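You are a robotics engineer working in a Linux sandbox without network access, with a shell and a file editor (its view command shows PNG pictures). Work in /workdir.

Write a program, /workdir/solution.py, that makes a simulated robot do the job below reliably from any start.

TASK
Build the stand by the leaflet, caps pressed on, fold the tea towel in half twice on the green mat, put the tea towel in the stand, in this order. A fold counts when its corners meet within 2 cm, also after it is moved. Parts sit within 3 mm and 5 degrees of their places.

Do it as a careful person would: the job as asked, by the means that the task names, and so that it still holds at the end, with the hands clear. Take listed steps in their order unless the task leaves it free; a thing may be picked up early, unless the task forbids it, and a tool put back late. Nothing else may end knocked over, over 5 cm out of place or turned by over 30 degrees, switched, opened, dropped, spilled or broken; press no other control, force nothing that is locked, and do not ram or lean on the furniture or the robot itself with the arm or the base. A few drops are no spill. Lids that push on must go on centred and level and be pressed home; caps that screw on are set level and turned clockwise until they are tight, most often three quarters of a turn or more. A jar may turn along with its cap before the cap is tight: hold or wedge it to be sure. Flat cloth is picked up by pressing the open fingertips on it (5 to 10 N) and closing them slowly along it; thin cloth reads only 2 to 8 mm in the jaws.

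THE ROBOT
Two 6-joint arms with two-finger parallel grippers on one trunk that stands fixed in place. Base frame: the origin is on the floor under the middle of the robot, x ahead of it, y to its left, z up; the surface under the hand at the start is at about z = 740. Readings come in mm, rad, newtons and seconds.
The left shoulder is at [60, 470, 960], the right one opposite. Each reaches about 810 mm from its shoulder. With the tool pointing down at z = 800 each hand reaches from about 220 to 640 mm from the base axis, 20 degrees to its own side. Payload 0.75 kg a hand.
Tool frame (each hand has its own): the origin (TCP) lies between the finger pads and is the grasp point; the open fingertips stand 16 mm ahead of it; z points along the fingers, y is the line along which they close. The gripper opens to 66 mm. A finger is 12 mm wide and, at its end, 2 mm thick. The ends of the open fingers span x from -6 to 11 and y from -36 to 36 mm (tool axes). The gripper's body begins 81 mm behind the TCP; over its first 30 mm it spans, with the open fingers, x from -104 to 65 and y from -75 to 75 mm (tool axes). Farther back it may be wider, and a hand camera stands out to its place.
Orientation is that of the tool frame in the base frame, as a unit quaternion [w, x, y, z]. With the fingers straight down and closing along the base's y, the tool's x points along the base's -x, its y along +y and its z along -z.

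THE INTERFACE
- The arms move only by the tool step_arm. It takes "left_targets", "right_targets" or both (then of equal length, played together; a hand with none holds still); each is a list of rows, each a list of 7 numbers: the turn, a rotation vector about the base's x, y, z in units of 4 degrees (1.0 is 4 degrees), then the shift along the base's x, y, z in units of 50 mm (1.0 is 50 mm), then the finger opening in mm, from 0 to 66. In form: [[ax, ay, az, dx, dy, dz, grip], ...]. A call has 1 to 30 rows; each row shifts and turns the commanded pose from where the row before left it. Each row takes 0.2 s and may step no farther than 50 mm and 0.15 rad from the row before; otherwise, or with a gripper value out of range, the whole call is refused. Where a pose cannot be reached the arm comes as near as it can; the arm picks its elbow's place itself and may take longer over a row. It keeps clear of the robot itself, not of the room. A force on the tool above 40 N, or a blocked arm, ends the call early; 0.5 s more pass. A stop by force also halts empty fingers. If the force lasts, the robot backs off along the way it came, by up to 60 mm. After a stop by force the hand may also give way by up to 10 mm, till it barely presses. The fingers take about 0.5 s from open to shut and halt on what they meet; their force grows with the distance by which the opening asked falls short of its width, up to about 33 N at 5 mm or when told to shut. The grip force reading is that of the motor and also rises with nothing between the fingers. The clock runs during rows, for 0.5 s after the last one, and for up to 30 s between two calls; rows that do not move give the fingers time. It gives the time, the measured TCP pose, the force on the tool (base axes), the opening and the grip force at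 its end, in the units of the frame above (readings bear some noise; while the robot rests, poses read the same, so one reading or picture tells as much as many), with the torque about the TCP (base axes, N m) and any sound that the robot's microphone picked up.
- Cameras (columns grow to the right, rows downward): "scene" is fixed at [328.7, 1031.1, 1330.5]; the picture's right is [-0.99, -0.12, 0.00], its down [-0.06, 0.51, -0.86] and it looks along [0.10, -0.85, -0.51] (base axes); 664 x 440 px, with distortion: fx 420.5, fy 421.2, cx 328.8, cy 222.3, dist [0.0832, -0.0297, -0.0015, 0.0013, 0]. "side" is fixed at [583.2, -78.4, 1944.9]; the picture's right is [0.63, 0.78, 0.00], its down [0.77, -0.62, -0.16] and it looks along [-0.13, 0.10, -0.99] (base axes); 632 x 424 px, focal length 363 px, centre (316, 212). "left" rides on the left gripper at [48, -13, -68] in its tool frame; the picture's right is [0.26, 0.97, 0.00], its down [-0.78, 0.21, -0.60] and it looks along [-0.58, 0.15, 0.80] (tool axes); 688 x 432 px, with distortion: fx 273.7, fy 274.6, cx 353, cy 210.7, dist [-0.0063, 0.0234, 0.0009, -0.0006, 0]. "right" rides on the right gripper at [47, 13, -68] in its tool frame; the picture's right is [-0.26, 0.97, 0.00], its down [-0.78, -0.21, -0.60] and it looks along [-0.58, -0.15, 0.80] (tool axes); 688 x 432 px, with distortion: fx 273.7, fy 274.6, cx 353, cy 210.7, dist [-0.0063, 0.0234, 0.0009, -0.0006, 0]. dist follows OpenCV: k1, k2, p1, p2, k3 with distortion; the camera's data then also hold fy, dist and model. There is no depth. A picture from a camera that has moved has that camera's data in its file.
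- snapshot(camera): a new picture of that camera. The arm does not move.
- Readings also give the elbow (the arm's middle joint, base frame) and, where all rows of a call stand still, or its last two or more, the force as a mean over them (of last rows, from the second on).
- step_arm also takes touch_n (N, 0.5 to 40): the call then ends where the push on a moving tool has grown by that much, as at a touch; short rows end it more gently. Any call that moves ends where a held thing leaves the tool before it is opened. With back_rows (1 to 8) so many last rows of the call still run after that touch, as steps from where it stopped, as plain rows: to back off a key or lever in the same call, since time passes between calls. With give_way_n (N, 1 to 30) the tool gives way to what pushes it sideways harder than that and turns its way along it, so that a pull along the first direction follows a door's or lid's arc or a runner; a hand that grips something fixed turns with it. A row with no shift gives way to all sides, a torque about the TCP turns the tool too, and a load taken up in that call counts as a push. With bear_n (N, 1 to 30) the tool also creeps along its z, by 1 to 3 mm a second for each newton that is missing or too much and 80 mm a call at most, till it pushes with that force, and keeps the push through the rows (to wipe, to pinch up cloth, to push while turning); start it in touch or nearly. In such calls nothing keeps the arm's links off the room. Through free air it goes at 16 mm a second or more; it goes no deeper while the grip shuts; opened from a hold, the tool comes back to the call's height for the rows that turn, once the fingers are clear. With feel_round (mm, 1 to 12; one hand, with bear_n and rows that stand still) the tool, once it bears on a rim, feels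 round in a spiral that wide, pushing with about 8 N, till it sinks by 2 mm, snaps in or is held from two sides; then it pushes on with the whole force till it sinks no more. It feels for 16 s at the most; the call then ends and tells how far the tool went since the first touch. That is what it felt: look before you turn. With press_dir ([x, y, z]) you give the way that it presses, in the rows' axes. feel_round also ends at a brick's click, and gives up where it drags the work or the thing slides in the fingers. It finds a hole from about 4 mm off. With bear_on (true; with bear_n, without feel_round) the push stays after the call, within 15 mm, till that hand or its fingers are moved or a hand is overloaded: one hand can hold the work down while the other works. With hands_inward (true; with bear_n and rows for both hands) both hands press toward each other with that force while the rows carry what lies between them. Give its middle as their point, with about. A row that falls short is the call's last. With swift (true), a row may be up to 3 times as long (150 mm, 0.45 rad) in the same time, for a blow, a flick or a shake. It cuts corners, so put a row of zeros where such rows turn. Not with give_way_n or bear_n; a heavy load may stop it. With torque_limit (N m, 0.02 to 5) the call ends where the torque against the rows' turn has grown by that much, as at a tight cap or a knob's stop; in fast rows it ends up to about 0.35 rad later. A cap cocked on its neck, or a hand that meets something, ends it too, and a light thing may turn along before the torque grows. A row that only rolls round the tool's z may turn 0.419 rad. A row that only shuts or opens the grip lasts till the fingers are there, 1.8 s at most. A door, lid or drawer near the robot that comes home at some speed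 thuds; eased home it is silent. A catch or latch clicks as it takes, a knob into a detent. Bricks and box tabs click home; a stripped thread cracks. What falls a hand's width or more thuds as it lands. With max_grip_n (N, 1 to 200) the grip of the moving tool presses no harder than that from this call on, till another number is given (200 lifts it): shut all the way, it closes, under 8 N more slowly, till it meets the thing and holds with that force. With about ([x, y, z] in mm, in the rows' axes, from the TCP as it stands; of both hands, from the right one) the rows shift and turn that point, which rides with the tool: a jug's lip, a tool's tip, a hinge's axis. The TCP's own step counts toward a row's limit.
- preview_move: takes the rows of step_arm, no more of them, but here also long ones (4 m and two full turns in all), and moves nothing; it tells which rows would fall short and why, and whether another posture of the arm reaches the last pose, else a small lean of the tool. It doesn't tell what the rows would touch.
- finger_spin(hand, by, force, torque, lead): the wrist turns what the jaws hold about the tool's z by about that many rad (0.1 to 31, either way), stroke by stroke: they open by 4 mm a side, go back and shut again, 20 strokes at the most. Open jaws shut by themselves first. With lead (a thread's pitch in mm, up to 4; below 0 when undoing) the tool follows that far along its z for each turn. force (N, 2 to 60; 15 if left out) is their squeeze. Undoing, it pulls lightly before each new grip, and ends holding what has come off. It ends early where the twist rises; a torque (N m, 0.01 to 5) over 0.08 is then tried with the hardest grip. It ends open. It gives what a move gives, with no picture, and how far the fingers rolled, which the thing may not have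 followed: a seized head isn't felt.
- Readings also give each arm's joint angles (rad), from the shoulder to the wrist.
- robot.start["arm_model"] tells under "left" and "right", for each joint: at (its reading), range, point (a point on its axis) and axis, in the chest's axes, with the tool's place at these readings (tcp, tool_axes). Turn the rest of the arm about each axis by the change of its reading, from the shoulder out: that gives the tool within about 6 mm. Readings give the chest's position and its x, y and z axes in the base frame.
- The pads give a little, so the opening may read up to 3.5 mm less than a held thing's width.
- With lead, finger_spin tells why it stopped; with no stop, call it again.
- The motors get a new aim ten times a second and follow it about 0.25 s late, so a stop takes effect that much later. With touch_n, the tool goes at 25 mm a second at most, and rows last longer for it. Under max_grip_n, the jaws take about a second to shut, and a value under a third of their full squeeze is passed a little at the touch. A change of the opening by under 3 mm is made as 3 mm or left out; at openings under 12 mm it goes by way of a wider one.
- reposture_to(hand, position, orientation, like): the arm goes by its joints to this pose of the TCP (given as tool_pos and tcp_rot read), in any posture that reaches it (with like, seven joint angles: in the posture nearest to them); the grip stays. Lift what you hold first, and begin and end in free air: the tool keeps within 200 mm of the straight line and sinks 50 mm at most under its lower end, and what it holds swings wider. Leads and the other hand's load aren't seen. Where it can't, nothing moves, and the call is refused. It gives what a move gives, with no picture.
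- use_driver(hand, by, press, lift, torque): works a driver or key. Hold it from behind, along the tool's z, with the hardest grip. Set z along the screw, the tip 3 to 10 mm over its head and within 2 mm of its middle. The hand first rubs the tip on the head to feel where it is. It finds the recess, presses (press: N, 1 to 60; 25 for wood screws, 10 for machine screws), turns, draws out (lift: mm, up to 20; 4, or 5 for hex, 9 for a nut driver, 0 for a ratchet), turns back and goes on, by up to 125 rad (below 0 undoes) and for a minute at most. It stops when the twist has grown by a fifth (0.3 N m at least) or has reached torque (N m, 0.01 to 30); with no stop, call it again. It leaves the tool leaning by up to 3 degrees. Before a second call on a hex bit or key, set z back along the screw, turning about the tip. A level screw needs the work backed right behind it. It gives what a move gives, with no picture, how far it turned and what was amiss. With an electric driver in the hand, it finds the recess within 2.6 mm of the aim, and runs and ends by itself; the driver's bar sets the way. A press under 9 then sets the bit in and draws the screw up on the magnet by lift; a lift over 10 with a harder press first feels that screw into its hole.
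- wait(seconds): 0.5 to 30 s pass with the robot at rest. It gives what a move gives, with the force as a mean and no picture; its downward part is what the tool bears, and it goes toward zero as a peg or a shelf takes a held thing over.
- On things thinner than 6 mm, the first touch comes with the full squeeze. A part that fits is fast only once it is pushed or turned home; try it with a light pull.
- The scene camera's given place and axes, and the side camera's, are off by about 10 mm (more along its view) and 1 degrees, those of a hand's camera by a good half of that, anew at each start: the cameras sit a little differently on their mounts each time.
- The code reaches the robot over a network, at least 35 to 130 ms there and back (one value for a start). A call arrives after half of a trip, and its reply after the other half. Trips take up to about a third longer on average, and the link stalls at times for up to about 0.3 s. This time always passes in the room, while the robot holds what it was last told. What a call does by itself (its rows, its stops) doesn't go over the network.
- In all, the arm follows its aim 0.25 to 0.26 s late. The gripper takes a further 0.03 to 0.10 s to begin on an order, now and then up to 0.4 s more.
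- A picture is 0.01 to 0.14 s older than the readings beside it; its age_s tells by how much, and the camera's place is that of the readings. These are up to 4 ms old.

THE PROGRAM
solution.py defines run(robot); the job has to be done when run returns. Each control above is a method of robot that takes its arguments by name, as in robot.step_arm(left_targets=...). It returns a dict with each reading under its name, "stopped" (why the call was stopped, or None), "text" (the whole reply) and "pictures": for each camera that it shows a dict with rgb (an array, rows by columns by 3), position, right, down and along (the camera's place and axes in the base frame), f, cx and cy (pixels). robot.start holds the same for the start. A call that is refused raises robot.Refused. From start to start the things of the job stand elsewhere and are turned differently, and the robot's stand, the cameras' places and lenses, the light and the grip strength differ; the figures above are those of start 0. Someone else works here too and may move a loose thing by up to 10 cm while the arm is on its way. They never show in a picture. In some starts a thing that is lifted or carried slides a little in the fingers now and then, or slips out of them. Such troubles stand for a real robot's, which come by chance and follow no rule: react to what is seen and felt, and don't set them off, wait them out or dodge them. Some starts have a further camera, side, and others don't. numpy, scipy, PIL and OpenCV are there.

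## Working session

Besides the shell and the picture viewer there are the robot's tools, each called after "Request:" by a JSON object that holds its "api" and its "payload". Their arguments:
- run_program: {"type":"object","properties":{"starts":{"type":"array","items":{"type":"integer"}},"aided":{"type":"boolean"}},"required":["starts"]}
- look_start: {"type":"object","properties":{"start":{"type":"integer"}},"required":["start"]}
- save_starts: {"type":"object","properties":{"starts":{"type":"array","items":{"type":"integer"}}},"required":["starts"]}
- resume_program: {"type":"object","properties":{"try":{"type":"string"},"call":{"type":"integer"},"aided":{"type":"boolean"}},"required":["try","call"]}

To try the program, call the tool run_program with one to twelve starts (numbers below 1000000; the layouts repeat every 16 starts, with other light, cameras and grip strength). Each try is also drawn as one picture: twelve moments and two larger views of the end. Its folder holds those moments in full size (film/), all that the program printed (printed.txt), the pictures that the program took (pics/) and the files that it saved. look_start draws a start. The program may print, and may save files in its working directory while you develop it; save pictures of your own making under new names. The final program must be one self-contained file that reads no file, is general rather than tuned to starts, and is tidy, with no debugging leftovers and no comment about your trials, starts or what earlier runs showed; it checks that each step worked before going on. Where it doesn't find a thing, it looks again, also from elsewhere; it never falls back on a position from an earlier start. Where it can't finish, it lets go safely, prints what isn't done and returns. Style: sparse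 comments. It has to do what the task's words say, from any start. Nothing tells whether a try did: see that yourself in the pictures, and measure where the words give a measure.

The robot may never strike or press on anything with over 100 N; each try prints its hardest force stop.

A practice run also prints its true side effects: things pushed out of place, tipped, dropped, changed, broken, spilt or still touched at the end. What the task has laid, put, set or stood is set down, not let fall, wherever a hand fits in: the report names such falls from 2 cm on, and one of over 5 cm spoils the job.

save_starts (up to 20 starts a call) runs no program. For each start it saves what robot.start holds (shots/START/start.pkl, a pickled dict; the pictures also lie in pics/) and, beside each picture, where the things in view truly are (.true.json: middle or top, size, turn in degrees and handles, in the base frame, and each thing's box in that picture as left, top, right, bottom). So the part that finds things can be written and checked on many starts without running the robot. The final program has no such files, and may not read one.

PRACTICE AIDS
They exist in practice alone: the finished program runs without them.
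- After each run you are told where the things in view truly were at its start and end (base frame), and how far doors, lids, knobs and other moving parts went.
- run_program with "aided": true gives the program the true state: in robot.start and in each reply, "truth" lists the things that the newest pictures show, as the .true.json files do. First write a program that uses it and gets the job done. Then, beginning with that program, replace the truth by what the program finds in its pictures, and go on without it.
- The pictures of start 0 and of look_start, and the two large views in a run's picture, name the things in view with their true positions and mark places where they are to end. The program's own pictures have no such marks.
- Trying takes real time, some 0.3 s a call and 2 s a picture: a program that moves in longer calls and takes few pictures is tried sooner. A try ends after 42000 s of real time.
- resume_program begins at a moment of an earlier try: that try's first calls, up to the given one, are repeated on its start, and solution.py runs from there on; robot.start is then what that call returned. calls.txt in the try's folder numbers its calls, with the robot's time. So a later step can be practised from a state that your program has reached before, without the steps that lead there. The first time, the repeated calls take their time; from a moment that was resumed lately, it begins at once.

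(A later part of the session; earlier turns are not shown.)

```bash
cd /workdir && cat src/e_find.py src/f_hand.py
```

```text
# ---------------------------------------------------------------- the parts and how they are found

SLAT_WIDTH, SLAT_HEIGHT, HOLE, HOLE_INSET = 18.0, 11.0, 4.85, 10.0
BASE, TRAY = TABLE + 12.0, TABLE + 9.0
DOWEL_X, DOWEL_Y, DOWEL, RED_TOP, WOOD_TOP = 130.0, 100.0, 3.95, 55.0, 67.0
CAP_HEIGHT, SIGN_TOP, SLATS_TOP = 19.0, 53.0, 44.0
HALF_TURN = frame(axes=rz(np.pi))


class Bar:
    """A kind of slat. Its frame lies in the middle of its underside, with x along it."""

    def __init__(self, name, colour, length, sign=()):
        self.name, self.colour, self.length = name, colour, length
        self.span = length - 2 * HOLE_INSET
        self.block = np.array([[-length / 2, -SLAT_WIDTH / 2, 0], [length / 2, SLAT_WIDTH / 2, SLAT_HEIGHT]])
        self.holes = np.array([[side * self.span / 2, 0, SLAT_HEIGHT] for side in (-1, 1)])
        self.shape = Shape([self.block, *sign], rings=[(*hole, HOLE) for hole in self.holes])


LONG, SHORT = Bar('long slat', WOOD, 280.0), Bar('short slat', TEAL, 220.0)
BOARD = Bar('price board', DARK, 220.0, [[[-80, -3.8, SLAT_HEIGHT], [80, 3.8, SIGN_TOP]]])


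def discs(*profile):
    return np.concatenate([ring(0, 0, z, radius, np.arange(28) * np.pi / 14)[0] for z, radius in profile])


# The cap's frame lies in its middle, with z toward its head; the stub's lies in the top of a red dowel.
CAP = [discs((-9.5, 11), (4, 11)), discs((4, 11), (6.5, 12), (8.5, 11.3), (9.5, 9.3))]
STUB = [discs((SLATS_TOP - RED_TOP, DOWEL), (-1, DOWEL), (0, DOWEL - 0.8))]


def stand_shape(screens=()):
    """The stand's frame lies in the middle of the base's top, with x toward the wooden dowels."""
    rods = [(x, y, 0, WOOD_TOP if x > 0 else RED_TOP, DOWEL) for x in (-DOWEL_X, DOWEL_X) for y in (-DOWEL_Y, DOWEL_Y)]
    return Shape([[[-143, -113, -12], [143, 113, 0]]], rods, screens=screens)


def share_of(colour, points, shots):
    """Which share of the points has that colour, going by the pictures that see them."""
    seen = np.array([shot.colour_at(points) for shot in shots])
    return (seen == colour).sum(0).sum(-1) / np.maximum((seen > 0).sum(0).sum(-1), 1)


def best_rectangle(chart, merits, half_length, half_width, band, step):
    """The level pose (height zero) of the rectangle with the most merit just inside it and the least just outside."""
    reach = int((np.hypot(half_length, half_width) + band) / chart.cell)
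    x, y = np.meshgrid(*[np.arange(-reach, reach + 1) * chart.cell] * 2)
    peaks = []
    for turn in rad(np.arange(-90, 90, step)):
        c, s = np.cos(turn), np.sin(turn)
        out = np.maximum(np.abs(c * x + s * y) - half_length, np.abs(c * y - s * x) - half_width)
        mask = (-np.sign(out) * (np.abs(out) < band)).astype(np.float32)
        merit = cv2.filter2D(merits.astype(np.float32), -1, mask, borderType=cv2.BORDER_CONSTANT)
        peaks.append((merit.max(), turn, chart.place(np.unravel_index(merit.argmax(), merit.shape)[::-1])))
    _, turn, spot = max(peaks, key=lambda peak: peak[0])
    return frame(at_height(spot, 0), rz(turn))


def find_holes(shot, chart, z):
    """Dark spots in wood or teal: (colour, place)."""
    holes, turns = [], np.arange(8) * np.pi / 4
    green = lookup(shot.smooth[..., 1] * shot.clear, chart.pixels(shot, z))
    around = np.sort([np.roll(green, (6.8 / chart.cell * toward(turn)[:2]).round().astype(int), (1, 0))
                      for turn in turns], axis=0)
    depth = cv2.GaussianBlur(green, (0, 0), 2.2 / chart.cell) / (around[1:4].mean(0) + 1)
    lowest = (depth == cv2.erode(depth, np.ones((11, 11)))) & (depth < 0.9) & (around[0] > 0)
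    for spot in chart.place(np.argwhere(lowest)[:, ::-1]):
        rim = shot.colour_at(ring(*spot, z, 7.0, turns)[0])
        if shot.colour_at([[*spot, z]])[0] not in (UNSEEN, RED):
            holes += [(colour, at_height(spot, z)) for colour in (WOOD, TEAL) if (rim == colour).sum() >= 5]
    return holes


def slat_guesses(shot, bar, holes):
    """Poses in which the bar might lie, going by two of the holes, or by one and the edges that run from it."""
    eye, line = shot.camera[:3, 3], np.linspace(12, bar.span - 40, 30)[:, None]
    for first, second in itertools.combinations(holes, 2):
        scale = bar.span / norm(second - first)
        middle = eye + scale * ((first + second) / 2 - eye) - SLAT_HEIGHT * UP
        if -8 < middle[2] - TABLE < 35 and share_of(bar.colour, first + line * unit(second - first), [shot]) > 0.6:
            yield frame(middle, rz(bearing(second - first)))
    axes = np.array([rz(turn) for turn in rad(np.arange(0, 360, 0.5))])
    for spot in holes:
        lanes = [spot + line * axes[:, None, :, 0] + side * axes[:, None, :, 1] for side in (-13, -5, 5, 13)]
        shades = [lookup(shot.smooth * shot.clear[..., None], shot.project(lane)) for lane in lanes]
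        seen = np.min(shades, axis=(0, 3)) > 0
        steps = [np.minimum(norm(a - b, axis=2) / (norm(a + b, axis=2) + 1), 0.08) for a, b in (shades[:2], shades[2:])]
        filled = np.minimum(share_of(bar.colour, lanes[1], [shot]), share_of(bar.colour, lanes[2], [shot]))
        best = (filled + (seen * sum(steps)).sum(1) / (seen.sum(1) + 3)).argmax()
        for level in (TABLE, TRAY) if filled[best] > 0.7 else ():
            hole = eye + (spot - eye) * (level + SLAT_HEIGHT - eye[2]) / (spot[2] - eye[2])
            yield frame(hole + bar.span / 2 * axes[best, :, 0] - SLAT_HEIGHT * UP, axes[best])


def find_slats(shots, low, high):
    """The slats that lie flat in a region: (bar, pose, merit), best first. One end may be covered."""
    chart, found = Chart(low, high, 1.0), []
    every = {shot: find_holes(shot, chart, TRAY + 7) for shot in shots}
    marks = {shot: shot.project([spot for _, spot in holes]) for shot, holes in every.items() if holes}
    for shot, holes in every.items():
        for bar in (LONG, SHORT):
            spine, spread = np.linspace(*bar.holes, 30), np.array([2, 2, 2, 0.1, 0.5, 1])
            for guess in slat_guesses(shot, bar, [spot for colour, spot in holes if colour == bar.colour]):
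                pose, support = fit(bar.shape, guess, [shot], spread)
                if support > 0.5 and len(shots) > 1:
                    pose, support = fit(bar.shape, pose, shots, spread)
                colours = np.array([other.colour_at(apply(pose, spine)) for other in shots])
                if support > 0.5 and (colours == bar.colour).any(0).sum() > 10:
                    matched = sum(any(norm(pixels - other.project(hole), axis=1).min() < 4 for other, pixels in marks.items())
                                  for hole in apply(pose, bar.holes))
                    found.append((bar, pose, support * np.sqrt(np.mean(colours.any(0))) * (0.6 + 0.2 * matched)))
    slats = []
    for bar, pose, merit in sorted(found, key=lambda slat: -slat[2]):
        if not any(lies_along(bar, pose, other, 14 if merit > 0.7 else 24) for _, other, _ in slats):
            slats.append((bar, pose, merit))
    return slats


def lies_along(bar, pose, other, within):
    ends = apply(inverse(other) @ pose, bar.holes)
    return abs(ends[:, 1].mean()) < within and abs(ends[:, 0].mean()) < bar.span / 2 and np.ptp(ends[:, 1]) < 50


def find_board(shot, near):
    """The price board standing within reach of a pose, and its merit. Its lettering faces its own y."""
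    grey = shot.smooth.max(2)
    dark = (grey < 0.42 * np.percentile(grey[shot.clear > 0], 90)) & (shot.colours == DARK)
    merits = (2.0 * cv2.morphologyEx(dark.astype(np.uint8), cv2.MORPH_CLOSE, np.ones((9, 9))) - 1) * shot.clear
    chart = Chart(near[:2, 3] - 250, near[:2, 3] + 250, 2.0)
    level = raised(best_rectangle(chart, lookup(merits, chart.pixels(shot, near[2, 3] + 15)), 108, 14, 14, 1.0), near[2, 3])
    options = []
    for across in range(-15, 16, 3):
        pose = search(BOARD.shape, level @ frame([0, across, 0]), [shot], np.array([6, 1.5, 0, 0, 0, 1.5]), 1500)
        options.append(fit(BOARD.shape, pose, [shot], np.array([2, 2, 2, 0.1, 0.3, 1])))
    pose, support = max(options, key=lambda option: (merits * shot.cover(BOARD.shape.corners, option[0])).sum())
    side = np.sign(apply(inverse(pose), shot.camera[:3, 3])[1])
    face = apply(pose, [[x, 3.8 * side, z] for x in range(-70, 70, 2) for z in range(22, 44, 2)])
    shades = lookup(grey, shot.project(face))
    lettered = np.mean(shades > 1.6 * np.percentile(shades, 25)) > 0.06
    say('   board', pose[:3, 3], support, float(np.mean(shades > 1.6 * np.percentile(shades, 25))))  #dev
    filled = merits[shot.cover(BOARD.shape.corners, pose) > 0].mean()
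    return pose if lettered == (side > 0) else pose @ HALF_TURN, support * (filled > 0.6)


def squared(held):
    """The pose in the hand that the pads give a bar: midway between them and parallel to them."""
    along, across = unit(held[:3, 0] * [1, 0, 1]), np.sign(held[1, 1]) * np.array([0, 1, 0])
    return frame(held[:3, 3] * [1, 0, 1], np.c_[along, across, np.cross(along, across)])


def pivoted(held, angle):
    pads = np.array([1.0, 0.0, 11.0])
    return frame(pads, ry(angle)) @ shifted(held, -pads)


def pivot_in_hand(shot, bar, held):
    """How far a held bar has turned between the pads, going by its far hole or the edges of its sign."""
    if bar is BOARD:
        pose, _ = fit(bar.shape, shot.tool @ held, [shot], np.array([0.01, 0.1, 0.01, 0.01, 5, 0.01]))
        say('      pivot', float(deg(turn_of(inverse(shot.tool) @ pose @ inverse(held))[1])), _)  #dev
        return turn_of(inverse(shot.tool) @ pose @ inverse(held))[1]
    angles = rad(np.arange(-10, 10, 0.04))
    line = [[-np.sign(held[0, 0]) * (bar.span / 2 + x), y, SLAT_HEIGHT] for x in range(-9, 10) for y in (-1.5, 0, 1.5)]
    pixels = shot.project([apply(shot.tool @ pivoted(held, angle), line) for angle in angles])
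    shades = lookup(shot.smooth[..., 1], pixels).reshape(len(angles), -1, 3).mean(2) + 5
    depth = shades[:, 5:14].mean(1) / np.minimum(shades[:, :4].mean(1), shades[:, 15:].mean(1))
    say('      pivot', float(deg(angles[depth.argmin()])), float(depth.min()))  #dev
    return angles[depth.argmin()]


def find_stand(shots, low, high):
    """The stand's rough pose, and whether its red dowels are where that puts them."""
    chart = Chart(low, high, 3.0)
    colours = chart.colours(shots, BASE)
    pale = np.select([colours == PALE, (colours == WOOD) | (colours == GREEN) | (colours == RED)], [1, -1], 0)
    pose, shape = raised(best_rectangle(chart, pale, 143, 113, 20, 2.0), BASE), stand_shape()
    pose = search(shape, pose, shots, np.array([6, 6, 0, 0, 0, 2]))
    pose, _ = fit(shape, pose, shots, np.array([3, 3, 2, 0.2, 0.2, 1]))
    shafts = [[-DOWEL_X, y, z] for y in (-DOWEL_Y, DOWEL_Y) for z in range(10, 54, 3)]
    pose = max((pose, pose @ HALF_TURN), key=lambda option: share_of(RED, apply(option, shafts), shots))
    return pose, share_of(RED, apply(pose, shafts), shots)


def solid_red(red, scale):
    """The parts of a red mask, at scale pixels to the mm, that are as broad as a cap; printed lines are not."""
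    _, labels, stats, _ = cv2.connectedComponentsWithStats((~red).astype(np.uint8), connectivity=4)
    filled = (red | (stats[labels, cv2.CC_STAT_AREA] < 80 * scale ** 2)).astype(np.uint8)
    size = int(8 * scale) * 2 + 1
    core = cv2.morphologyEx(filled, cv2.MORPH_OPEN, cv2.getStructuringElement(cv2.MORPH_ELLIPSE, (size, size)))
    return filled & cv2.dilate(core, np.ones((int(scale) * 2 + 1,) * 2))


def find_caps(shots, low, high):
    """Rough places of the red blobs of a cap's size."""
    level, chart, caps = TRAY + 8, Chart(low, high, 1.0), []
    for shot in shots:
        colours = lookup(shot.colours, chart.pixels(shot, level), cv2.INTER_NEAREST)
        _, _, stats, middles = cv2.connectedComponentsWithStats(solid_red(colours == RED, 1.0))
        for area, spot in zip(stats[1:, cv2.CC_STAT_AREA], chart.place(middles[1:])):
            if area < 1400:
                caps.append((norm(spot - shot.camera[:2, 3]), at_height(spot, level)))
    kept = []
    for _, spot in sorted(caps, key=lambda cap: cap[0]):
        if all(norm(spot - other) > 22 for other in kept):
            kept.append(spot)
    return kept


def red_near(shot, centre, reach):
    return (shot.colours == RED) & (shot.cover([discs((-reach, reach), (reach, reach))], frame(centre)) > 0)


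def match(solids, pose, shots, blobs, steps):
    """Moves pose along x, y, z and about z until its outlines best cover the blobs; returns it and the overlap."""
    def overlap(pose):
        masks = [shot.cover(solids, pose) & shot.clear for shot in shots]
        both = sum(cv2.countNonZero(mask & blob) for mask, blob in zip(masks, blobs))
        return both / max(sum(map(cv2.countNonZero, masks + blobs)) - both, 1)

    blobs, best = [blob.astype(np.uint8) for blob in blobs], -1.0
    moves = [move for move in np.r_[np.diag(steps), -np.diag(steps)] if move.any()]
    for share in (1, 0.5, 0.25, 0.1, 0.05):
        for _ in range(12):
            options = [frame(pose[:3, 3] + share * move[:3], rz(rad(share * move[3])) @ pose[:3, :3]) for move in moves]
            score, option = max(((overlap(option), option) for option in [pose] + options), key=lambda pair: pair[0])
            if score <= best:
                break
            best, pose = score, option
    return pose, best


def cap_pose(shots, spot):
    """The pose of the cap at spot, upright, on its side or on its head, and how well it fits."""
    blobs = [solid_red(red_near(shot, spot, 26), shot.lens[0, 0] / norm(spot - shot.camera[:3, 3])) for shot in shots]
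    pose, overlap = match(CAP, frame(spot), shots, blobs, [3, 3, 3, 0])
    options = [match(CAP, frame(pose[:3, 3], axes), shots, blobs, [1, 1, 1, turn])
               for axes, turn in [(rx(np.pi), 0)] + [(rz(rad(turn)) @ ry(rad(86)), 15) for turn in range(0, 360, 60)]]
    other = max(options, key=lambda option: option[1])
    say('   cap', pose[:3, 3], overlap, np.array([option[1] for option in options]))  #dev
    return other if other[1] > overlap + 0.015 else (pose, overlap)


# ---------------------------------------------------------------- looking, taking and setting down

CAMERA_TURN = rad(14.5)
CLEAR = TABLE + 145


def leaned(arm, pose, pivot=None, margin=0.1):
    """The pose, leaned away from the shoulder about pivot just enough to be in reach."""
    pivot = pose[:3, 3] if pivot is None else pivot
    axis = toward(arm.natural_heading(pivot) - np.pi / 2)
    for angle in rad(np.arange(0, 60, 2.0)):
        option = frame(pivot, spin(axis * angle)) @ shifted(pose, -pivot)
        if arm.margin(option) > margin:
            return option
    return pose


def view_pose(arm, target, heading, distance, slant=9.0, tilt=0.0):
    """The camera faces heading and sees target slant degrees below its picture's top, tilt degrees off the vertical."""
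    pose = tool_pose(target, heading - arm.side * CAMERA_TURN)
    sight = rz(heading) @ ry(np.pi - rad(slant)) @ UP
    pose = shifted(pose, -distance * sight - pose[:3, :3] @ arm.mount[:3, 3])
    pose = frame(target, spin(toward(heading - np.pi / 2) * rad(tilt - slant))) @ shifted(pose, -target)
    return leaned(arm, pose, target, 0.15)


def tip_pose(point, heading, pitch=0.0):
    """The tool with the lowest corner of its fingertips at point."""
    pose = tool_pose(point, heading, pitch)
    return shifted(pose, -pose[:3, :3] @ [8 * np.tanh(pitch * 8), 0, TIP])


def least_pitch(arm, point, heading, margin=0.12):
    for pitch in rad(np.arange(0, 41, 2.5)):
        if arm.margin(tip_pose(point, heading, pitch)) > margin:
            break
    return pitch


def handy(arm, point, heading):
    """heading or its opposite, whichever suits the wrist; it is biased toward the middle of the table."""
    best = arm.natural_heading(point) - 0.25 * arm.side
    return best + wrap(heading - best, np.pi)


class Hands(Rig):
    """Moves that serve every kind of part."""

    def travel(self, arm, *poses, height=CLEAR, opening=None):
        """Goes to the first pose over the given height, and on through the others."""
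        start, end = arm.goal, poses[0]
        over = [leaned(arm, raised(pose, height - pose[2, 3]), margin=0.0) for pose in (start, end) if pose[2, 3] < height - 1]
        if opening is not None and start[2, 3] < height - 1:
            self.move(arm, over.pop(0))
        arm.grip = arm.grip if opening is None else opening
        self.move(arm, *over, *poses)

    def rest(self, arm):
        self.travel(arm, tool_pose(arm.shoulder + [280, 0, 20], 0))

    def look(self, arm, target, heading, distance, slant=9.0, tilt=9.0, tag=''):
        self.travel(arm, view_pose(arm, target, heading, distance, slant, tilt), opening=OPEN if arm.grip else None)
        return self.shoot(arm, tag)

    def grasp(self, arm, pose, opening):
        """Comes down along the fingers and shuts them; returns the width held."""
        back = -pose[:3, 2]
        self.travel(arm, shifted(pose, 45 * back), shifted(pose, 22 * back), opening=opening)
        self.settle(arm, within=2.5, tries=2)
        self.lower(arm, pose)
        return self.jaws(arm, 0)

    def lower(self, arm, pose):
        """Comes down to pose, the last of the way by the readings."""
        self.move(arm, raised(pose, 5), speed=50)
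        for _ in range(2):
            left = arm.pose[2, 3] - pose[2, 3]
            if left > 1.2:
                self.sink(arm, [raised(arm.goal, -min(left - 0.3, 7))], arm.aim - arm.reading_for(arm.goal), 4.0)

    def let_go(self, arm, by=14.0):
        self.jaws(arm, min(arm.opening + by, OPEN))
        self.move(arm, leaned(arm, shifted(arm.goal, -30 * arm.goal[:3, 2]), margin=0.0), speed=100)

    def sink(self, arm, poses, bias, step):
        """Goes through poses in short rows, with the offset of the aim that home_in has found."""
        rows = []
        for a, b in zip([arm.goal] + poses, poses):
            count = int(norm((b - a)[:3, 3]) / step) + 1
            rows += [arm.reading_for(blend(a, b, (k + 1) / count)) + bias for k in range(count)]
        arm.goal = poses[-1]
        return self.send({arm: rows + rows[-1:]})

    def press(self, arm, forces, floor):
        """Pushes straight down with each force in turn, following what gives way until the tool is down to floor."""
        for force in forces:
            arm.goal = frame(at_height(arm.goal[:3, 3], arm.pose[2, 3]), arm.goal[:3, :3])
            if arm.goal[2, 3] < floor:
                break
            aim = arm.pushing(arm.reading_for(arm.goal), force)
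            stopped = self.send({arm: [(arm.aim + aim) / 2, aim, aim]})
            say('   press', force, (arm.pose - arm.goal)[:3, 3], deg(turn_of(arm.pose @ inverse(arm.goal))), arm.force)  #dev
            if stopped:
                self.resync(arm, arm.pose)
                break

    def drag(self, arm, spot, heading, by):
        """Presses both open fingertips on a spot and pulls it along."""
        pitch = least_pitch(arm, spot, heading)
        self.travel(arm, tip_pose(spot + 40 * UP, heading, pitch), tip_pose(spot + 12 * UP, heading, pitch), opening=OPEN)
        self.settle(arm, within=2)
        self.move(arm, tip_pose(spot - 3 * UP, heading, pitch), speed=30)
        self.move_together({arm: [tip_pose(spot + by - 3 * UP, heading, pitch)]}, speed=40, pressing=True)
        self.move(arm, raised(arm.goal, 40), speed=100)
```

```bash
cd /workdir && cat src/g_build.py dev/e24.py dev/devtools.py dev/build.py
```

```text
# ---------------------------------------------------------------- building the stand

MIDDLE = np.array([430.0, 0.0, CLOTH])
SWAP = np.array([350.0, 0.0, CLOTH])
ACROSS = rz(np.pi / 2)
LEAFLET = [(LONG, frame([0, -DOWEL_Y, 0])), (LONG, frame([0, DOWEL_Y, 0])),
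           (SHORT, frame([DOWEL_X, 0, 11], ACROSS)), (SHORT, frame([-DOWEL_X, 0, 11], ACROSS)),
           (LONG, frame([0, -DOWEL_Y, 22])), (LONG, frame([0, DOWEL_Y, 22])),
           (SHORT, frame([DOWEL_X, 0, 33], ACROSS)), (SHORT, frame([-DOWEL_X, 0, 33], ACROSS)),
           (BOARD, frame([DOWEL_X, 0, 44], ACROSS))]
LEFT_VIEWS = ((300, 420, 5), (410, 330, 5), (520, 430, 5), (640, 350, 12), (750, 400, 25))
RIGHT_VIEWS = ((330, -430, 5), (500, -380, 5))
LEFT_SIDE, RIGHT_SIDE = ((200, 60), (900, 780)), ((180, -780), (820, -100))
PECKS = np.array([[-0.5, 0, 0], [-0.5, 0, 0], [-2.2, 0, 0], [0, 1.7, 0], [0, -1.7, 0], [1.5, 0, 0], [-2, 2, 0], [-2, -2, 0]])


def spine(bar, pose):
    return apply(pose, np.linspace(*bar.holes, 40)[2:-2])


class Builder(Hands):
    """Puts the stand together. The left hand passes the parts to the right one by laying them on the towel."""

    def __init__(self, robot):
        super().__init__(robot)
        self.stand, self.board, self.slats, self.caps, self.built = None, None, [], [], []

    def prepare(self):
        shots = []
        for arm in self.arms:
            self.resync(arm, tool_pose(arm.shoulder + [260, 0, 40], 0))
        for arm in self.arms:
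            for pose in calibration_poses(arm, MIDDLE):
                self.move(arm, pose)
                shots.append(self.shoot(arm, 'cal'))
            self.rest(arm)
        if calibrate(self.arms, shots, MIDDLE) > 1:
            raise Trouble('the hand cameras could not be calibrated')

    def survey(self, arm, views):
        return [self.look(arm, np.array([x, y, TRAY]), 0, 370, 10, tilt, 'survey') for x, y, tilt in views]

    def survey_slats(self):
        shots = self.survey(self.left, LEFT_VIEWS)
        self.slats, self.caps = find_slats(shots, *LEFT_SIDE), find_caps(shots, *LEFT_SIDE)
        say('SLATS', *['%s(%d,%d,%d)%.2f' % (bar.name[0], *pose[:3, 3], merit) for bar, pose, merit in self.slats], np.array(self.caps).ravel())  #dev

    def survey_stand(self):
        shots = self.survey(self.right, RIGHT_VIEWS)
        self.stand, reds = find_stand(shots, *RIGHT_SIDE)
        if reds < 0.3:
            raise Trouble('the base of the stand was not found')
        return shots

    def stand_shape(self):
        corners = [apply(spot, block) for bar, spot in self.built for block in bar.shape.blocks]
        return stand_shape([(pair.min(0), pair.max(0)) for pair in corners])

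    def measure_stand(self, bar=None, held=None):
        """Brings the stand's pose up to date from two close views."""
        for _ in range(2):
            ahead = bearing(self.stand[:, 0])
            shots = [self.look(self.right, apply(self.stand, spot), ahead + turn, 270, 12, tilt, 'stand')
                     for spot, turn, tilt in (([-100, 60, 0], -0.2, 16), ([100, -60, 0], 1.5, 18))]
            if bar:
                shots = [shot.without(bar.shape.corners, shot.tool @ held) for shot in shots]
            shape = self.stand_shape()
            pose = search(shape, self.stand, shots, np.array([6, 6, 0, 0, 0, 2]))
            pose, support = fit(shape, pose, shots, np.array([3, 3, 1, 0.1, 0.1, 1]))
            say('STAND', pose[:3, 3], float(deg(bearing(pose[:, 0]))), support, 'moved', (inverse(self.stand) @ pose)[:3, 3], deg(turn_of(inverse(self.stand) @ pose)))  #dev
            keep('stand', self.calls, pose, len(self.built))  #dev
            if support > 0.6:
                self.stand = pose
                return shots
            self.survey_stand()
        raise Trouble('the stand was not found')

    def stand_stays(self, bar, held):
        """Whether one more look finds the stand where it was."""
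        shot = self.look(self.right, apply(self.stand, [-100, 60, 0]), bearing(self.stand[:, 0]) - 0.2, 230, 12, 16, 'check')
        shot = shot.without(bar.shape.corners, shot.tool @ held)
        pose, support = fit(self.stand_shape(), self.stand, [shot], np.array([1, 1, 0.3, 0.1, 0.1, 0.3]))
        say('   check', support, (inverse(self.stand) @ pose)[:3, 3])  #dev
        return support > 0.5 and norm((pose - self.stand)[:2, 3]) < 1.5

    def measure(self, arm, bar, guess):
        """The pose of the bar that lies nearest to guess, and the closest picture of it."""
        for _ in range(3):
            centre, shots = apply(guess, [0, 0, SLAT_HEIGHT]), []
            for distance, tilt in ((190, 9), (250, 20)):
                shots.append(self.look(arm, centre, handy(arm, centre, bearing(guess[:, 1])), distance, tilt=tilt, tag='bar'))
                if bar is BOARD:
                    found = [find_board(shots[-1], guess)]
                else:
                    found = [slat[1:] for slat in find_slats(shots, centre[:2] - 220, centre[:2] + 220) if slat[0] is bar]
                found = [option for option in found if norm(option[0][:2, 3] - centre[:2]) < 130]
                pose, merit = min(found or [(guess, 0)], key=lambda option: norm(option[0][:2, 3] - centre[:2]))
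                say('BAR', bar.name, pose[:3, 3], float(deg(bearing(pose[:, 0]))), float(merit), len(found))  #dev
                if merit > (0.55 if bar is BOARD else 0.7):
                    break
            if merit < 0.45:
                break
            if norm(pose[:2, 3] - centre[:2]) < 20:
                return pose, shots[0]
            guess = pose
        raise Trouble(f'a {bar.name} is not where it was')

    def take(self, arm, bar, pose):
        """Grips a bar in its middle; returns its pose in the hand."""
        tips = apply(pose, [0, 0, SIGN_TOP - 22 if bar is BOARD else 3.5])
        grip = tool_pose(tips + TIP * UP, handy(arm, tips, bearing(pose[:, 0])))
        grip = leaned(arm, grip, tips, margin=0.03)
        grip = raised(grip, 6 * np.abs(grip[2, :2]).sum())
        width = self.grasp(arm, grip, 22 if bar is BOARD else 32)
        say('TAKE', arm.name, bar.name, width, (inverse(arm.pose) @ pose)[:3, 3], deg(np.arcsin(grip[2, :2])))  #dev
        if abs(width - (7 if bar is BOARD else 17)) > 2.5:
            self.let_go(arm)
            raise Trouble(f'the {arm.name} hand missed a {bar.name}')
        return squared(inverse(arm.pose) @ pose)

    def put(self, arm, held, pose, height, *by_way_of):
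        """Sets the held thing down at pose, carrying it at the given height."""
        tool = pose @ inverse(held)
        self.travel(arm, *by_way_of, raised(tool, height - pose[2, 3]), raised(tool, 20), height=height + (tool - pose)[2, 3])
        self.lower(arm, tool)
        self.let_go(arm)

    def lay_on_swap(self, arm, bar, held, height):
        pose = frame(SWAP, rz(0 if held[0, 0] < 0 else np.pi))
        level = height + held[2, 3]
        self.put(arm, held, pose, height, frame([410, 0.8 * arm.goal[1, 3], level], arm.goal[:3, :3]))
        return pose

    def park_board(self, shots):
        """Moves the price board from the base to a bare spot of the table."""
        arm = self.right
        pose, _ = self.measure(arm, BOARD, self.stand @ frame(axes=ACROSS))
        footprint = [[x, y, 0] for x in range(-120, 121, 10) for y in (-20, 0, 20)]
        spots = [raised(self.stand @ frame([x, y, 0]), TABLE - BASE) for x, y in ((0, -190), (40, -190), (80, -190), (0, -170))]
        spot = max(spots, key=lambda spot: min(share_of(WOOD, apply(spot, footprint), shots), 0.95))
        held = self.take(arm, BOARD, pose)
        self.board = spot if held[0, 0] < 0 else spot @ HALF_TURN
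        self.put(arm, held, self.board, BASE + WOOD_TOP + 22)

    def bring_near(self, bar, pose):
        """Drags a slat that lies beyond a good grip toward the robot, as far as the table is bare."""
        arm = self.left
        centre = apply(pose, [0, 0, SLAT_HEIGHT])
        heading = arm.natural_heading(centre)
        heading += wrap(bearing(pose[:, 1]) - heading, np.pi)
        ahead = toward(heading)
        shot = self.look(arm, centre - 125 * ahead, heading, 260, 4, 4, 'lane')
        lanes = [spine(bar, shifted(pose, -step * ahead - SLAT_HEIGHT * UP)) for step in range(25, 130, 5)]
        by = -max(10 + 5 * np.cumprod([share_of(WOOD, lane, [shot]) > 0.9 for lane in lanes]).sum(), 20) * ahead
        say('DRAG', centre, by)  #dev
        self.drag(arm, centre + 2 * ahead, heading, by)
        return shifted(pose, by)

    def pass_slat(self, bar):
        """The left hand lays the nearest slat of a kind where the right one reaches it."""
        arm = self.left
        if not any(slat[0] is bar for slat in self.slats):
            self.survey_slats()
        options = [k for k, slat in enumerate(self.slats) if slat[0] is bar]
        if not options:
            raise Trouble(f'no {bar.name} was found')
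        nearest = min(options, key=lambda k: (self.slats[k][2] < 0.75, norm(self.slats[k][1][:2, 3] - arm.shoulder[:2])))
        pose, shot = self.measure(arm, bar, self.slats.pop(nearest)[1])
        for _ in range(3):
            grip = leaned(arm, tool_pose(pose[:3, 3] + TIP * UP, bearing(pose[:, 0])), pose[:3, 3], margin=0.03)
            if abs(grip[2, 1]) < np.sin(rad(13)):
                break
            pose, shot = self.measure(arm, bar, self.bring_near(bar, pose))
        held = self.take(arm, bar, pose)
        covered = np.isin(shot.colour_at(spine(bar, pose)), (PALE, RED))
        end = 1 if pose[1, 0] < 0 else -1
        if covered[::-end][:3].all():
            say('COVERED', covered.astype(int))  #dev
            self.move(arm, raised(arm.goal, 4), shifted(raised(arm.goal, 4), -end * (40 + 7 * covered.sum()) * pose[:3, 0]), speed=80)
        pose = self.lay_on_swap(arm, bar, held, TABLE + 48)
        self.rest(arm)
        return pose

    def take_to_mount(self, bar, guess):
        """The right hand takes a bar; returns its exact pose in the hand and the pivot that the camera reads for it."""
        arm = self.right
        pose, _ = self.measure(arm, bar, guess)
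        if pose[:3, 0] @ guess[:3, 0] < 0:
            pose = pose @ HALF_TURN
        held = self.take(arm, bar, pose)
        shot = self.shoot(arm, 'ref')
        pose, support = fit(bar.shape, shot.tool @ held, [shot], np.array([0.01, 1, 0.1, 0.1, 0.1, 0.5]))
        held = inverse(shot.tool) @ pose
        say('HELD', held[:3, 3], float(deg(wrap(bearing(held[:, 0]), np.pi))), deg(held[2, :2]), support)  #dev
        return held, pivot_in_hand(shot, bar, held)

    def mount(self, bar, spot, held, zero):
        """Threads the held bar on its two dowels and lowers it to its place; False if it is still in the hand."""
        arm, first, ends = self.right, held, bar.holes * [1, 1, 0]
        tool = self.stand @ spot @ inverse(held)
        if bar is not BOARD and tool[:3, 0] @ toward(handy(arm, tool[:3, 3], heading_of(tool))) > 0:
            spot = spot @ HALF_TURN
        tops = np.where(apply(spot, ends)[:, 0] > 0, WOOD_TOP, RED_TOP)
        entry = frame([0, 0, tops.mean() - spot[2, 3]], ry((tops[0] - tops[1]) / bar.span))

        def in_hand(tag):
            return pivoted(first, pivot_in_hand(self.shoot(arm, tag), bar, first) - zero)

        def heights():
            return apply(inverse(self.stand) @ arm.pose @ held, ends)[:, 2]

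        for attempt in range(3):
            if attempt or not self.stand_stays(bar, held):
                self.measure_stand(bar, held)
            place = self.stand @ spot
            place = shifted(place, rz(arm.natural_heading(place[:3, 3])) @ PECKS[self.misses % len(PECKS)])
            aim = place @ entry @ inverse(held)
            self.travel(arm, raised(aim, 20), height=BASE + WOOD_TOP + 20 + held[2, 3])
            if norm(turn_of(in_hand('hover') @ inverse(held))) > rad(0.8 if bar is BOARD else 0.4):
                say('SLID')  #dev
                return False
            bias = self.home_in(arm, raised(aim, 5), within=0.45)
            reached = arm.goal @ held @ inverse(entry)
            at = (apply(inverse(self.stand @ spot @ entry) @ arm.pose @ held, ends) - ends).ravel()  #dev
            stopped = self.sink(arm, [raised(arm.goal, aim[2, 3] - 7 - arm.goal[2, 3])], bias, 2.5)
            if not stopped and heights().mean() > tops.mean() - 4.5:
                self.press(arm, [6, 10], tops.mean() - 5 + aim[2, 3] - (aim @ held)[2, 3] + self.stand[2, 3])
            held = in_hand('engaged')
            say('PECK', bar.name, PECKS[self.misses % len(PECKS)], heights() - tops, at, (apply(inverse(self.stand @ spot @ entry) @ arm.pose @ held, ends) - ends).ravel())  #dev
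            if not stopped and (heights() < tops - 2.5).all():
                seat = frame(at_height(reached[:3, 3], place[2, 3]), rz(bearing(reached[:, 0]))) @ inverse(held)
                self.sink(arm, [raised(seat, max(tops.mean() - spot[2, 3] - 22, 2)), raised(seat, -2)], bias, 3.0)
                if heights().mean() > spot[2, 3] + 2:
                    self.press(arm, [6, 10], seat[2, 3] + 1)
                say('SEAT', heights() - spot[2, 3], arm.force, (inverse(self.stand @ spot) @ arm.pose @ held)[:3, 3])  #dev
                if heights().mean() < spot[2, 3] + 3.5:
                    self.let_go(arm)
                    return True
            self.misses += 1
            self.move(arm, raised(arm.goal, BASE + WOOD_TOP + 22 + held[2, 3] - arm.goal[2, 3]), speed=60)
            held = in_hand('lifted')
            if norm(turn_of(held @ inverse(first))) > rad(5):
                break
        return False

    def add(self, bar, spot):
        self.misses = 0
        guess = self.board if bar is BOARD else self.pass_slat(bar)
        for _ in range(6):
            held, zero = self.take_to_mount(bar, guess)
            if self.mount(bar, spot, held, zero):
                self.built.append((bar, spot))
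                shots = self.measure_stand()
                say('BUILT', len(self.built), float(share_of(bar.colour, spine(bar, self.stand @ spot), shots)), 'call', self.calls)  #dev
                return
            if bar is BOARD:
                self.put(self.right, held, guess, BASE + WOOD_TOP + 22)
            else:
                guess = self.lay_on_swap(self.right, bar, held, BASE + WOOD_TOP + 22)
        raise Trouble(f'a {bar.name} does not go on its dowels')

    def measure_cap(self, arm, spot):
        for _ in range(3):
            heading = arm.natural_heading(spot)
            shots = [self.look(arm, spot, heading, 160, 14, 12, 'cap')]
            found = find_caps(shots, spot[:2] - 130, spot[:2] + 130)
            if not found:
                break
            aimed, spot = spot, min(found, key=lambda cap: norm(cap - spot))
            if norm(aimed - spot) < 25:
                shots.append(self.look(arm, spot, heading - arm.side * 0.5, 190, 14, 38, 'cap'))
                pose, overlap = cap_pose(shots, spot)
                say('CAP', pose[:3, 3], pose[:3, 2], overlap)  #dev
                if overlap > 0.8:
                    return pose
        raise Trouble('a cap is not where it was')

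    def take_cap(self, arm, pose, grip):
        width = self.grasp(arm, grip, 38)
        say('TAKE cap', width, (inverse(arm.pose) @ pose)[:3, 3], deg(np.arcsin(grip[2, :2])))  #dev
        if not 19 < width < 25:
            self.let_go(arm)
            raise Trouble(f'the {arm.name} hand missed a cap')
        held = inverse(arm.pose) @ pose
        held[1, 3] = 0
        return held

    def take_upright_cap(self, arm, pose):
        tips = pose[:3, 3] - 4.5 * UP
        grip = leaned(arm, tool_pose(tips + TIP * UP, arm.natural_heading(tips)), pose[:3, 3] + 3 * UP, margin=0.03)
        return self.take_cap(arm, frame(pose[:3, 3], rz(heading_of(grip))), grip)

    def turn_cap(self, arm, pose):
        """Takes a cap that is not upright with the hand leaning one way and sets it down leaning the other."""
        centre, head = pose[:3, 3], pose[:3, 2]
        heading = bearing(head) if head[2] > -0.9 else arm.natural_heading(centre)
        way = np.sign(toward(heading) @ toward(handy(arm, centre, heading)))
        grip = tool_pose(centre, handy(arm, centre, heading), -way * rad(33))
        grip = leaned(arm, shifted(grip, -9 * grip[:3, 2]), centre, margin=0.03)
        held = self.take_cap(arm, pose, grip)
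        tool = tool_pose(SWAP, arm.natural_heading(SWAP) * 0.5, way * rad(35))
        place = frame(SWAP + 13 * UP, (tool @ held)[:3, :3])
        say('TURN', place[:3, 2])  #dev
        self.put(arm, held, place, TABLE + 55)
        return place[:3, 3]

    def pass_cap(self):
        """The left hand stands a cap where the right one reaches it."""
        arm = self.left
        if not self.caps:
            self.survey_slats()
        if not self.caps:
            raise Trouble('no cap was found')
        self.caps.sort(key=lambda spot: -norm(spot - arm.shoulder))
        spot = self.caps.pop()
        for _ in range(4):
            pose = self.measure_cap(arm, spot)
            if pose[2, 2] > 0.9:
                break
            spot = self.turn_cap(arm, pose)
        else:
            raise Trouble('a cap does not stand upright')
        if norm(pose[:2, 3] - SWAP[:2]) > 35:
            held = self.take_upright_cap(arm, pose)
            pose = frame(SWAP + CAP_HEIGHT / 2 * UP, rz(arm.natural_heading(SWAP)))
            self.put(arm, held, pose, TABLE + 55)
        self.rest(arm)
        return pose[:3, 3]

    def add_cap(self, y):
        arm = self.right
        spot = self.pass_cap()
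        held = self.take_upright_cap(arm, self.measure_cap(arm, spot))
        top = apply(self.stand, [-DOWEL_X, y, RED_TOP])
        heading = arm.natural_heading(top)
        shot = self.look(arm, top, heading, 125, 14, 10, 'stub')
        stub, overlap = match(STUB, frame(top), [shot], [red_near(shot, top - 5 * UP, 12)], [2, 2, 0, 0])
        cap = shot.tool @ held
        seen, covers = match(CAP, cap, [shot], [red_near(shot, cap[:3, 3], 15)], [1, 1, 0, 0])
        say('STUB', stub[:3, 3] - top, overlap, 'in hand', (inverse(cap) @ seen)[:3, 3], covers)  #dev
        aim = frame(stub[:3, 3] + CAP_HEIGHT / 2 * UP, rz(heading - arm.side * CAMERA_TURN)) @ inverse(held)
        self.move(arm, raised(aim, 22))
        bias = self.home_in(arm, raised(aim, 4), within=0.3)
        self.shoot(arm, 'hovercap')
        self.sink(arm, [raised(arm.goal, -4)], bias, 1.0)
        arm.goal = aim
        say('   touch', (arm.pose - aim)[:3, 3], arm.force)  #dev
        self.press(arm, [3, 6, 10, 14, 18, 22, 26, 26], 0)
        self.shoot(arm, 'pressed')
        self.press(arm, [3], 0)
        self.let_go(arm)
        seat = apply(self.stand, [-DOWEL_X, y, SLATS_TOP + CAP_HEIGHT / 2])
        pose = self.measure_cap(arm, seat)
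        say('CAPPED', pose[:3, 3] - seat)  #dev
        self.measure_stand()
def run(robot):
    try:
        job = Builder(robot)
        job.prepare()
        job.survey_slats()
        shots = job.survey_stand()
        job.measure_stand()
        job.park_board(shots)
        job.measure_stand()
        for bar, spot in LEAFLET:
            job.add(bar, spot)
        for y in (-DOWEL_Y, DOWEL_Y):
            say('CAP START', job.calls)
            job.add_cap(y)
    except Exception:
        say(traceback.format_exc())
def load_cal(rig, run):
    with open(f'/workdir/runs/{run}/log.pkl', 'rb') as f:
        while True:
            try: e = pickle.load(f)
            except Exception: break
            if e[0] == 'shot':
                arm = getattr(rig, e[3]); arm.errors = e[5]; arm.mount = e[6]
    for arm in rig.arms: arm.goal = arm.pose

def peek(rig, tag, cams=('scene', 'side')):
    for c in cams:
        r = rig.robot.snapshot(camera=c); rig.calls += 1
        keep('peek', tag, c, r['pictures'][c]['rgb'])
    rig.truth = r.get('truth')
    for t in rig.truth or []:
        if t['name'] == 'tea towel':
            say('PEEK', rig.calls, tag, t.get('own_corners'), t.get('top_z'), t.get('lies_open'))
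            return np.array(t['own_corners'])

def rest_pose(arm):
    return tool_pose(arm.shoulder + [260, 0, 40], 0)

def resumed(robot, s, cal):
    now = robot.start
    class R:
        start = pickle.load(open(f'/workdir/shots/{s}/start.pkl', 'rb'))
    rig = Rig(R); rig.robot = robot
    rig.note(robot.wait(seconds=0.5)); load_cal(rig, cal)
    for arm in rig.arms:
        arm.aim = arm.read.copy()
        arm.grip = 0 if arm.opening < 12 else min(66, arm.opening)
    return rig

def run_number():
    import os
    return int(os.path.basename(os.getcwd()).split('_')[0])

def log_of(run):
    out = []
    with open(f'/workdir/runs/{run}/log.pkl', 'rb') as f:
        while True:
            try: out.append(pickle.load(f))
            except Exception: return out

def resumed_job(cls, robot, runs, built=None):
    """runs: the chain of runs; the first holds the calibration."""
    class R:
        start = pickle.load(open(f'/workdir/shots/{int(runs[0].split("start")[1]) % 16}/start.pkl', 'rb'))
    job = cls(R); job.robot = robot
    job.note(robot.wait(seconds=0.5)); load_cal(job, runs[0])
    E = log_of(runs[0])
    for arm in job.arms:
        arm.aim = arm.read.copy(); arm.grip = 0 if arm.opening < 25 else min(66, arm.opening)
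        o, arm.opening = arm.opening, 66
        balance(arm, [Shot(e[4], arm) for e in E if e[0] == 'shot' and e[2] == 'cal' and e[3] == arm.name], MIDDLE); arm.opening = o
    E = [e for run in runs for e in log_of(run) if e[0] == 'stand' and (built is None or e[3] <= built)]
    job.stand, job.built = E[-1][2], LEAFLET[:E[-1][3]]
    job.board = raised(job.stand @ frame([0, -190, 0]), TABLE - BASE)
    for arm in job.arms: job.resync(arm, raised(arm.pose, 5))
    return job
import sys,glob,re
# usage: build.py [final] [extra files...]
args=sys.argv[1:]; final='final' in args; extra=[a for a in args if a!='final']
src=''.join(open(f).read() for f in sorted(glob.glob('/workdir/src/*.py')))
for f in extra: src+='\n\n'+open(f).read()
if final:
    src='\n'.join(l for l in src.split('\n') if not l.rstrip().endswith('#dev'))
    src=re.sub(r'\n{4,}','\n\n\n',src); src=src.replace('Rotation\n\n\nTABLE','Rotation\n\nTABLE')
compile(src,'s','exec')
open('/workdir/solution.py','w').write(src)
```

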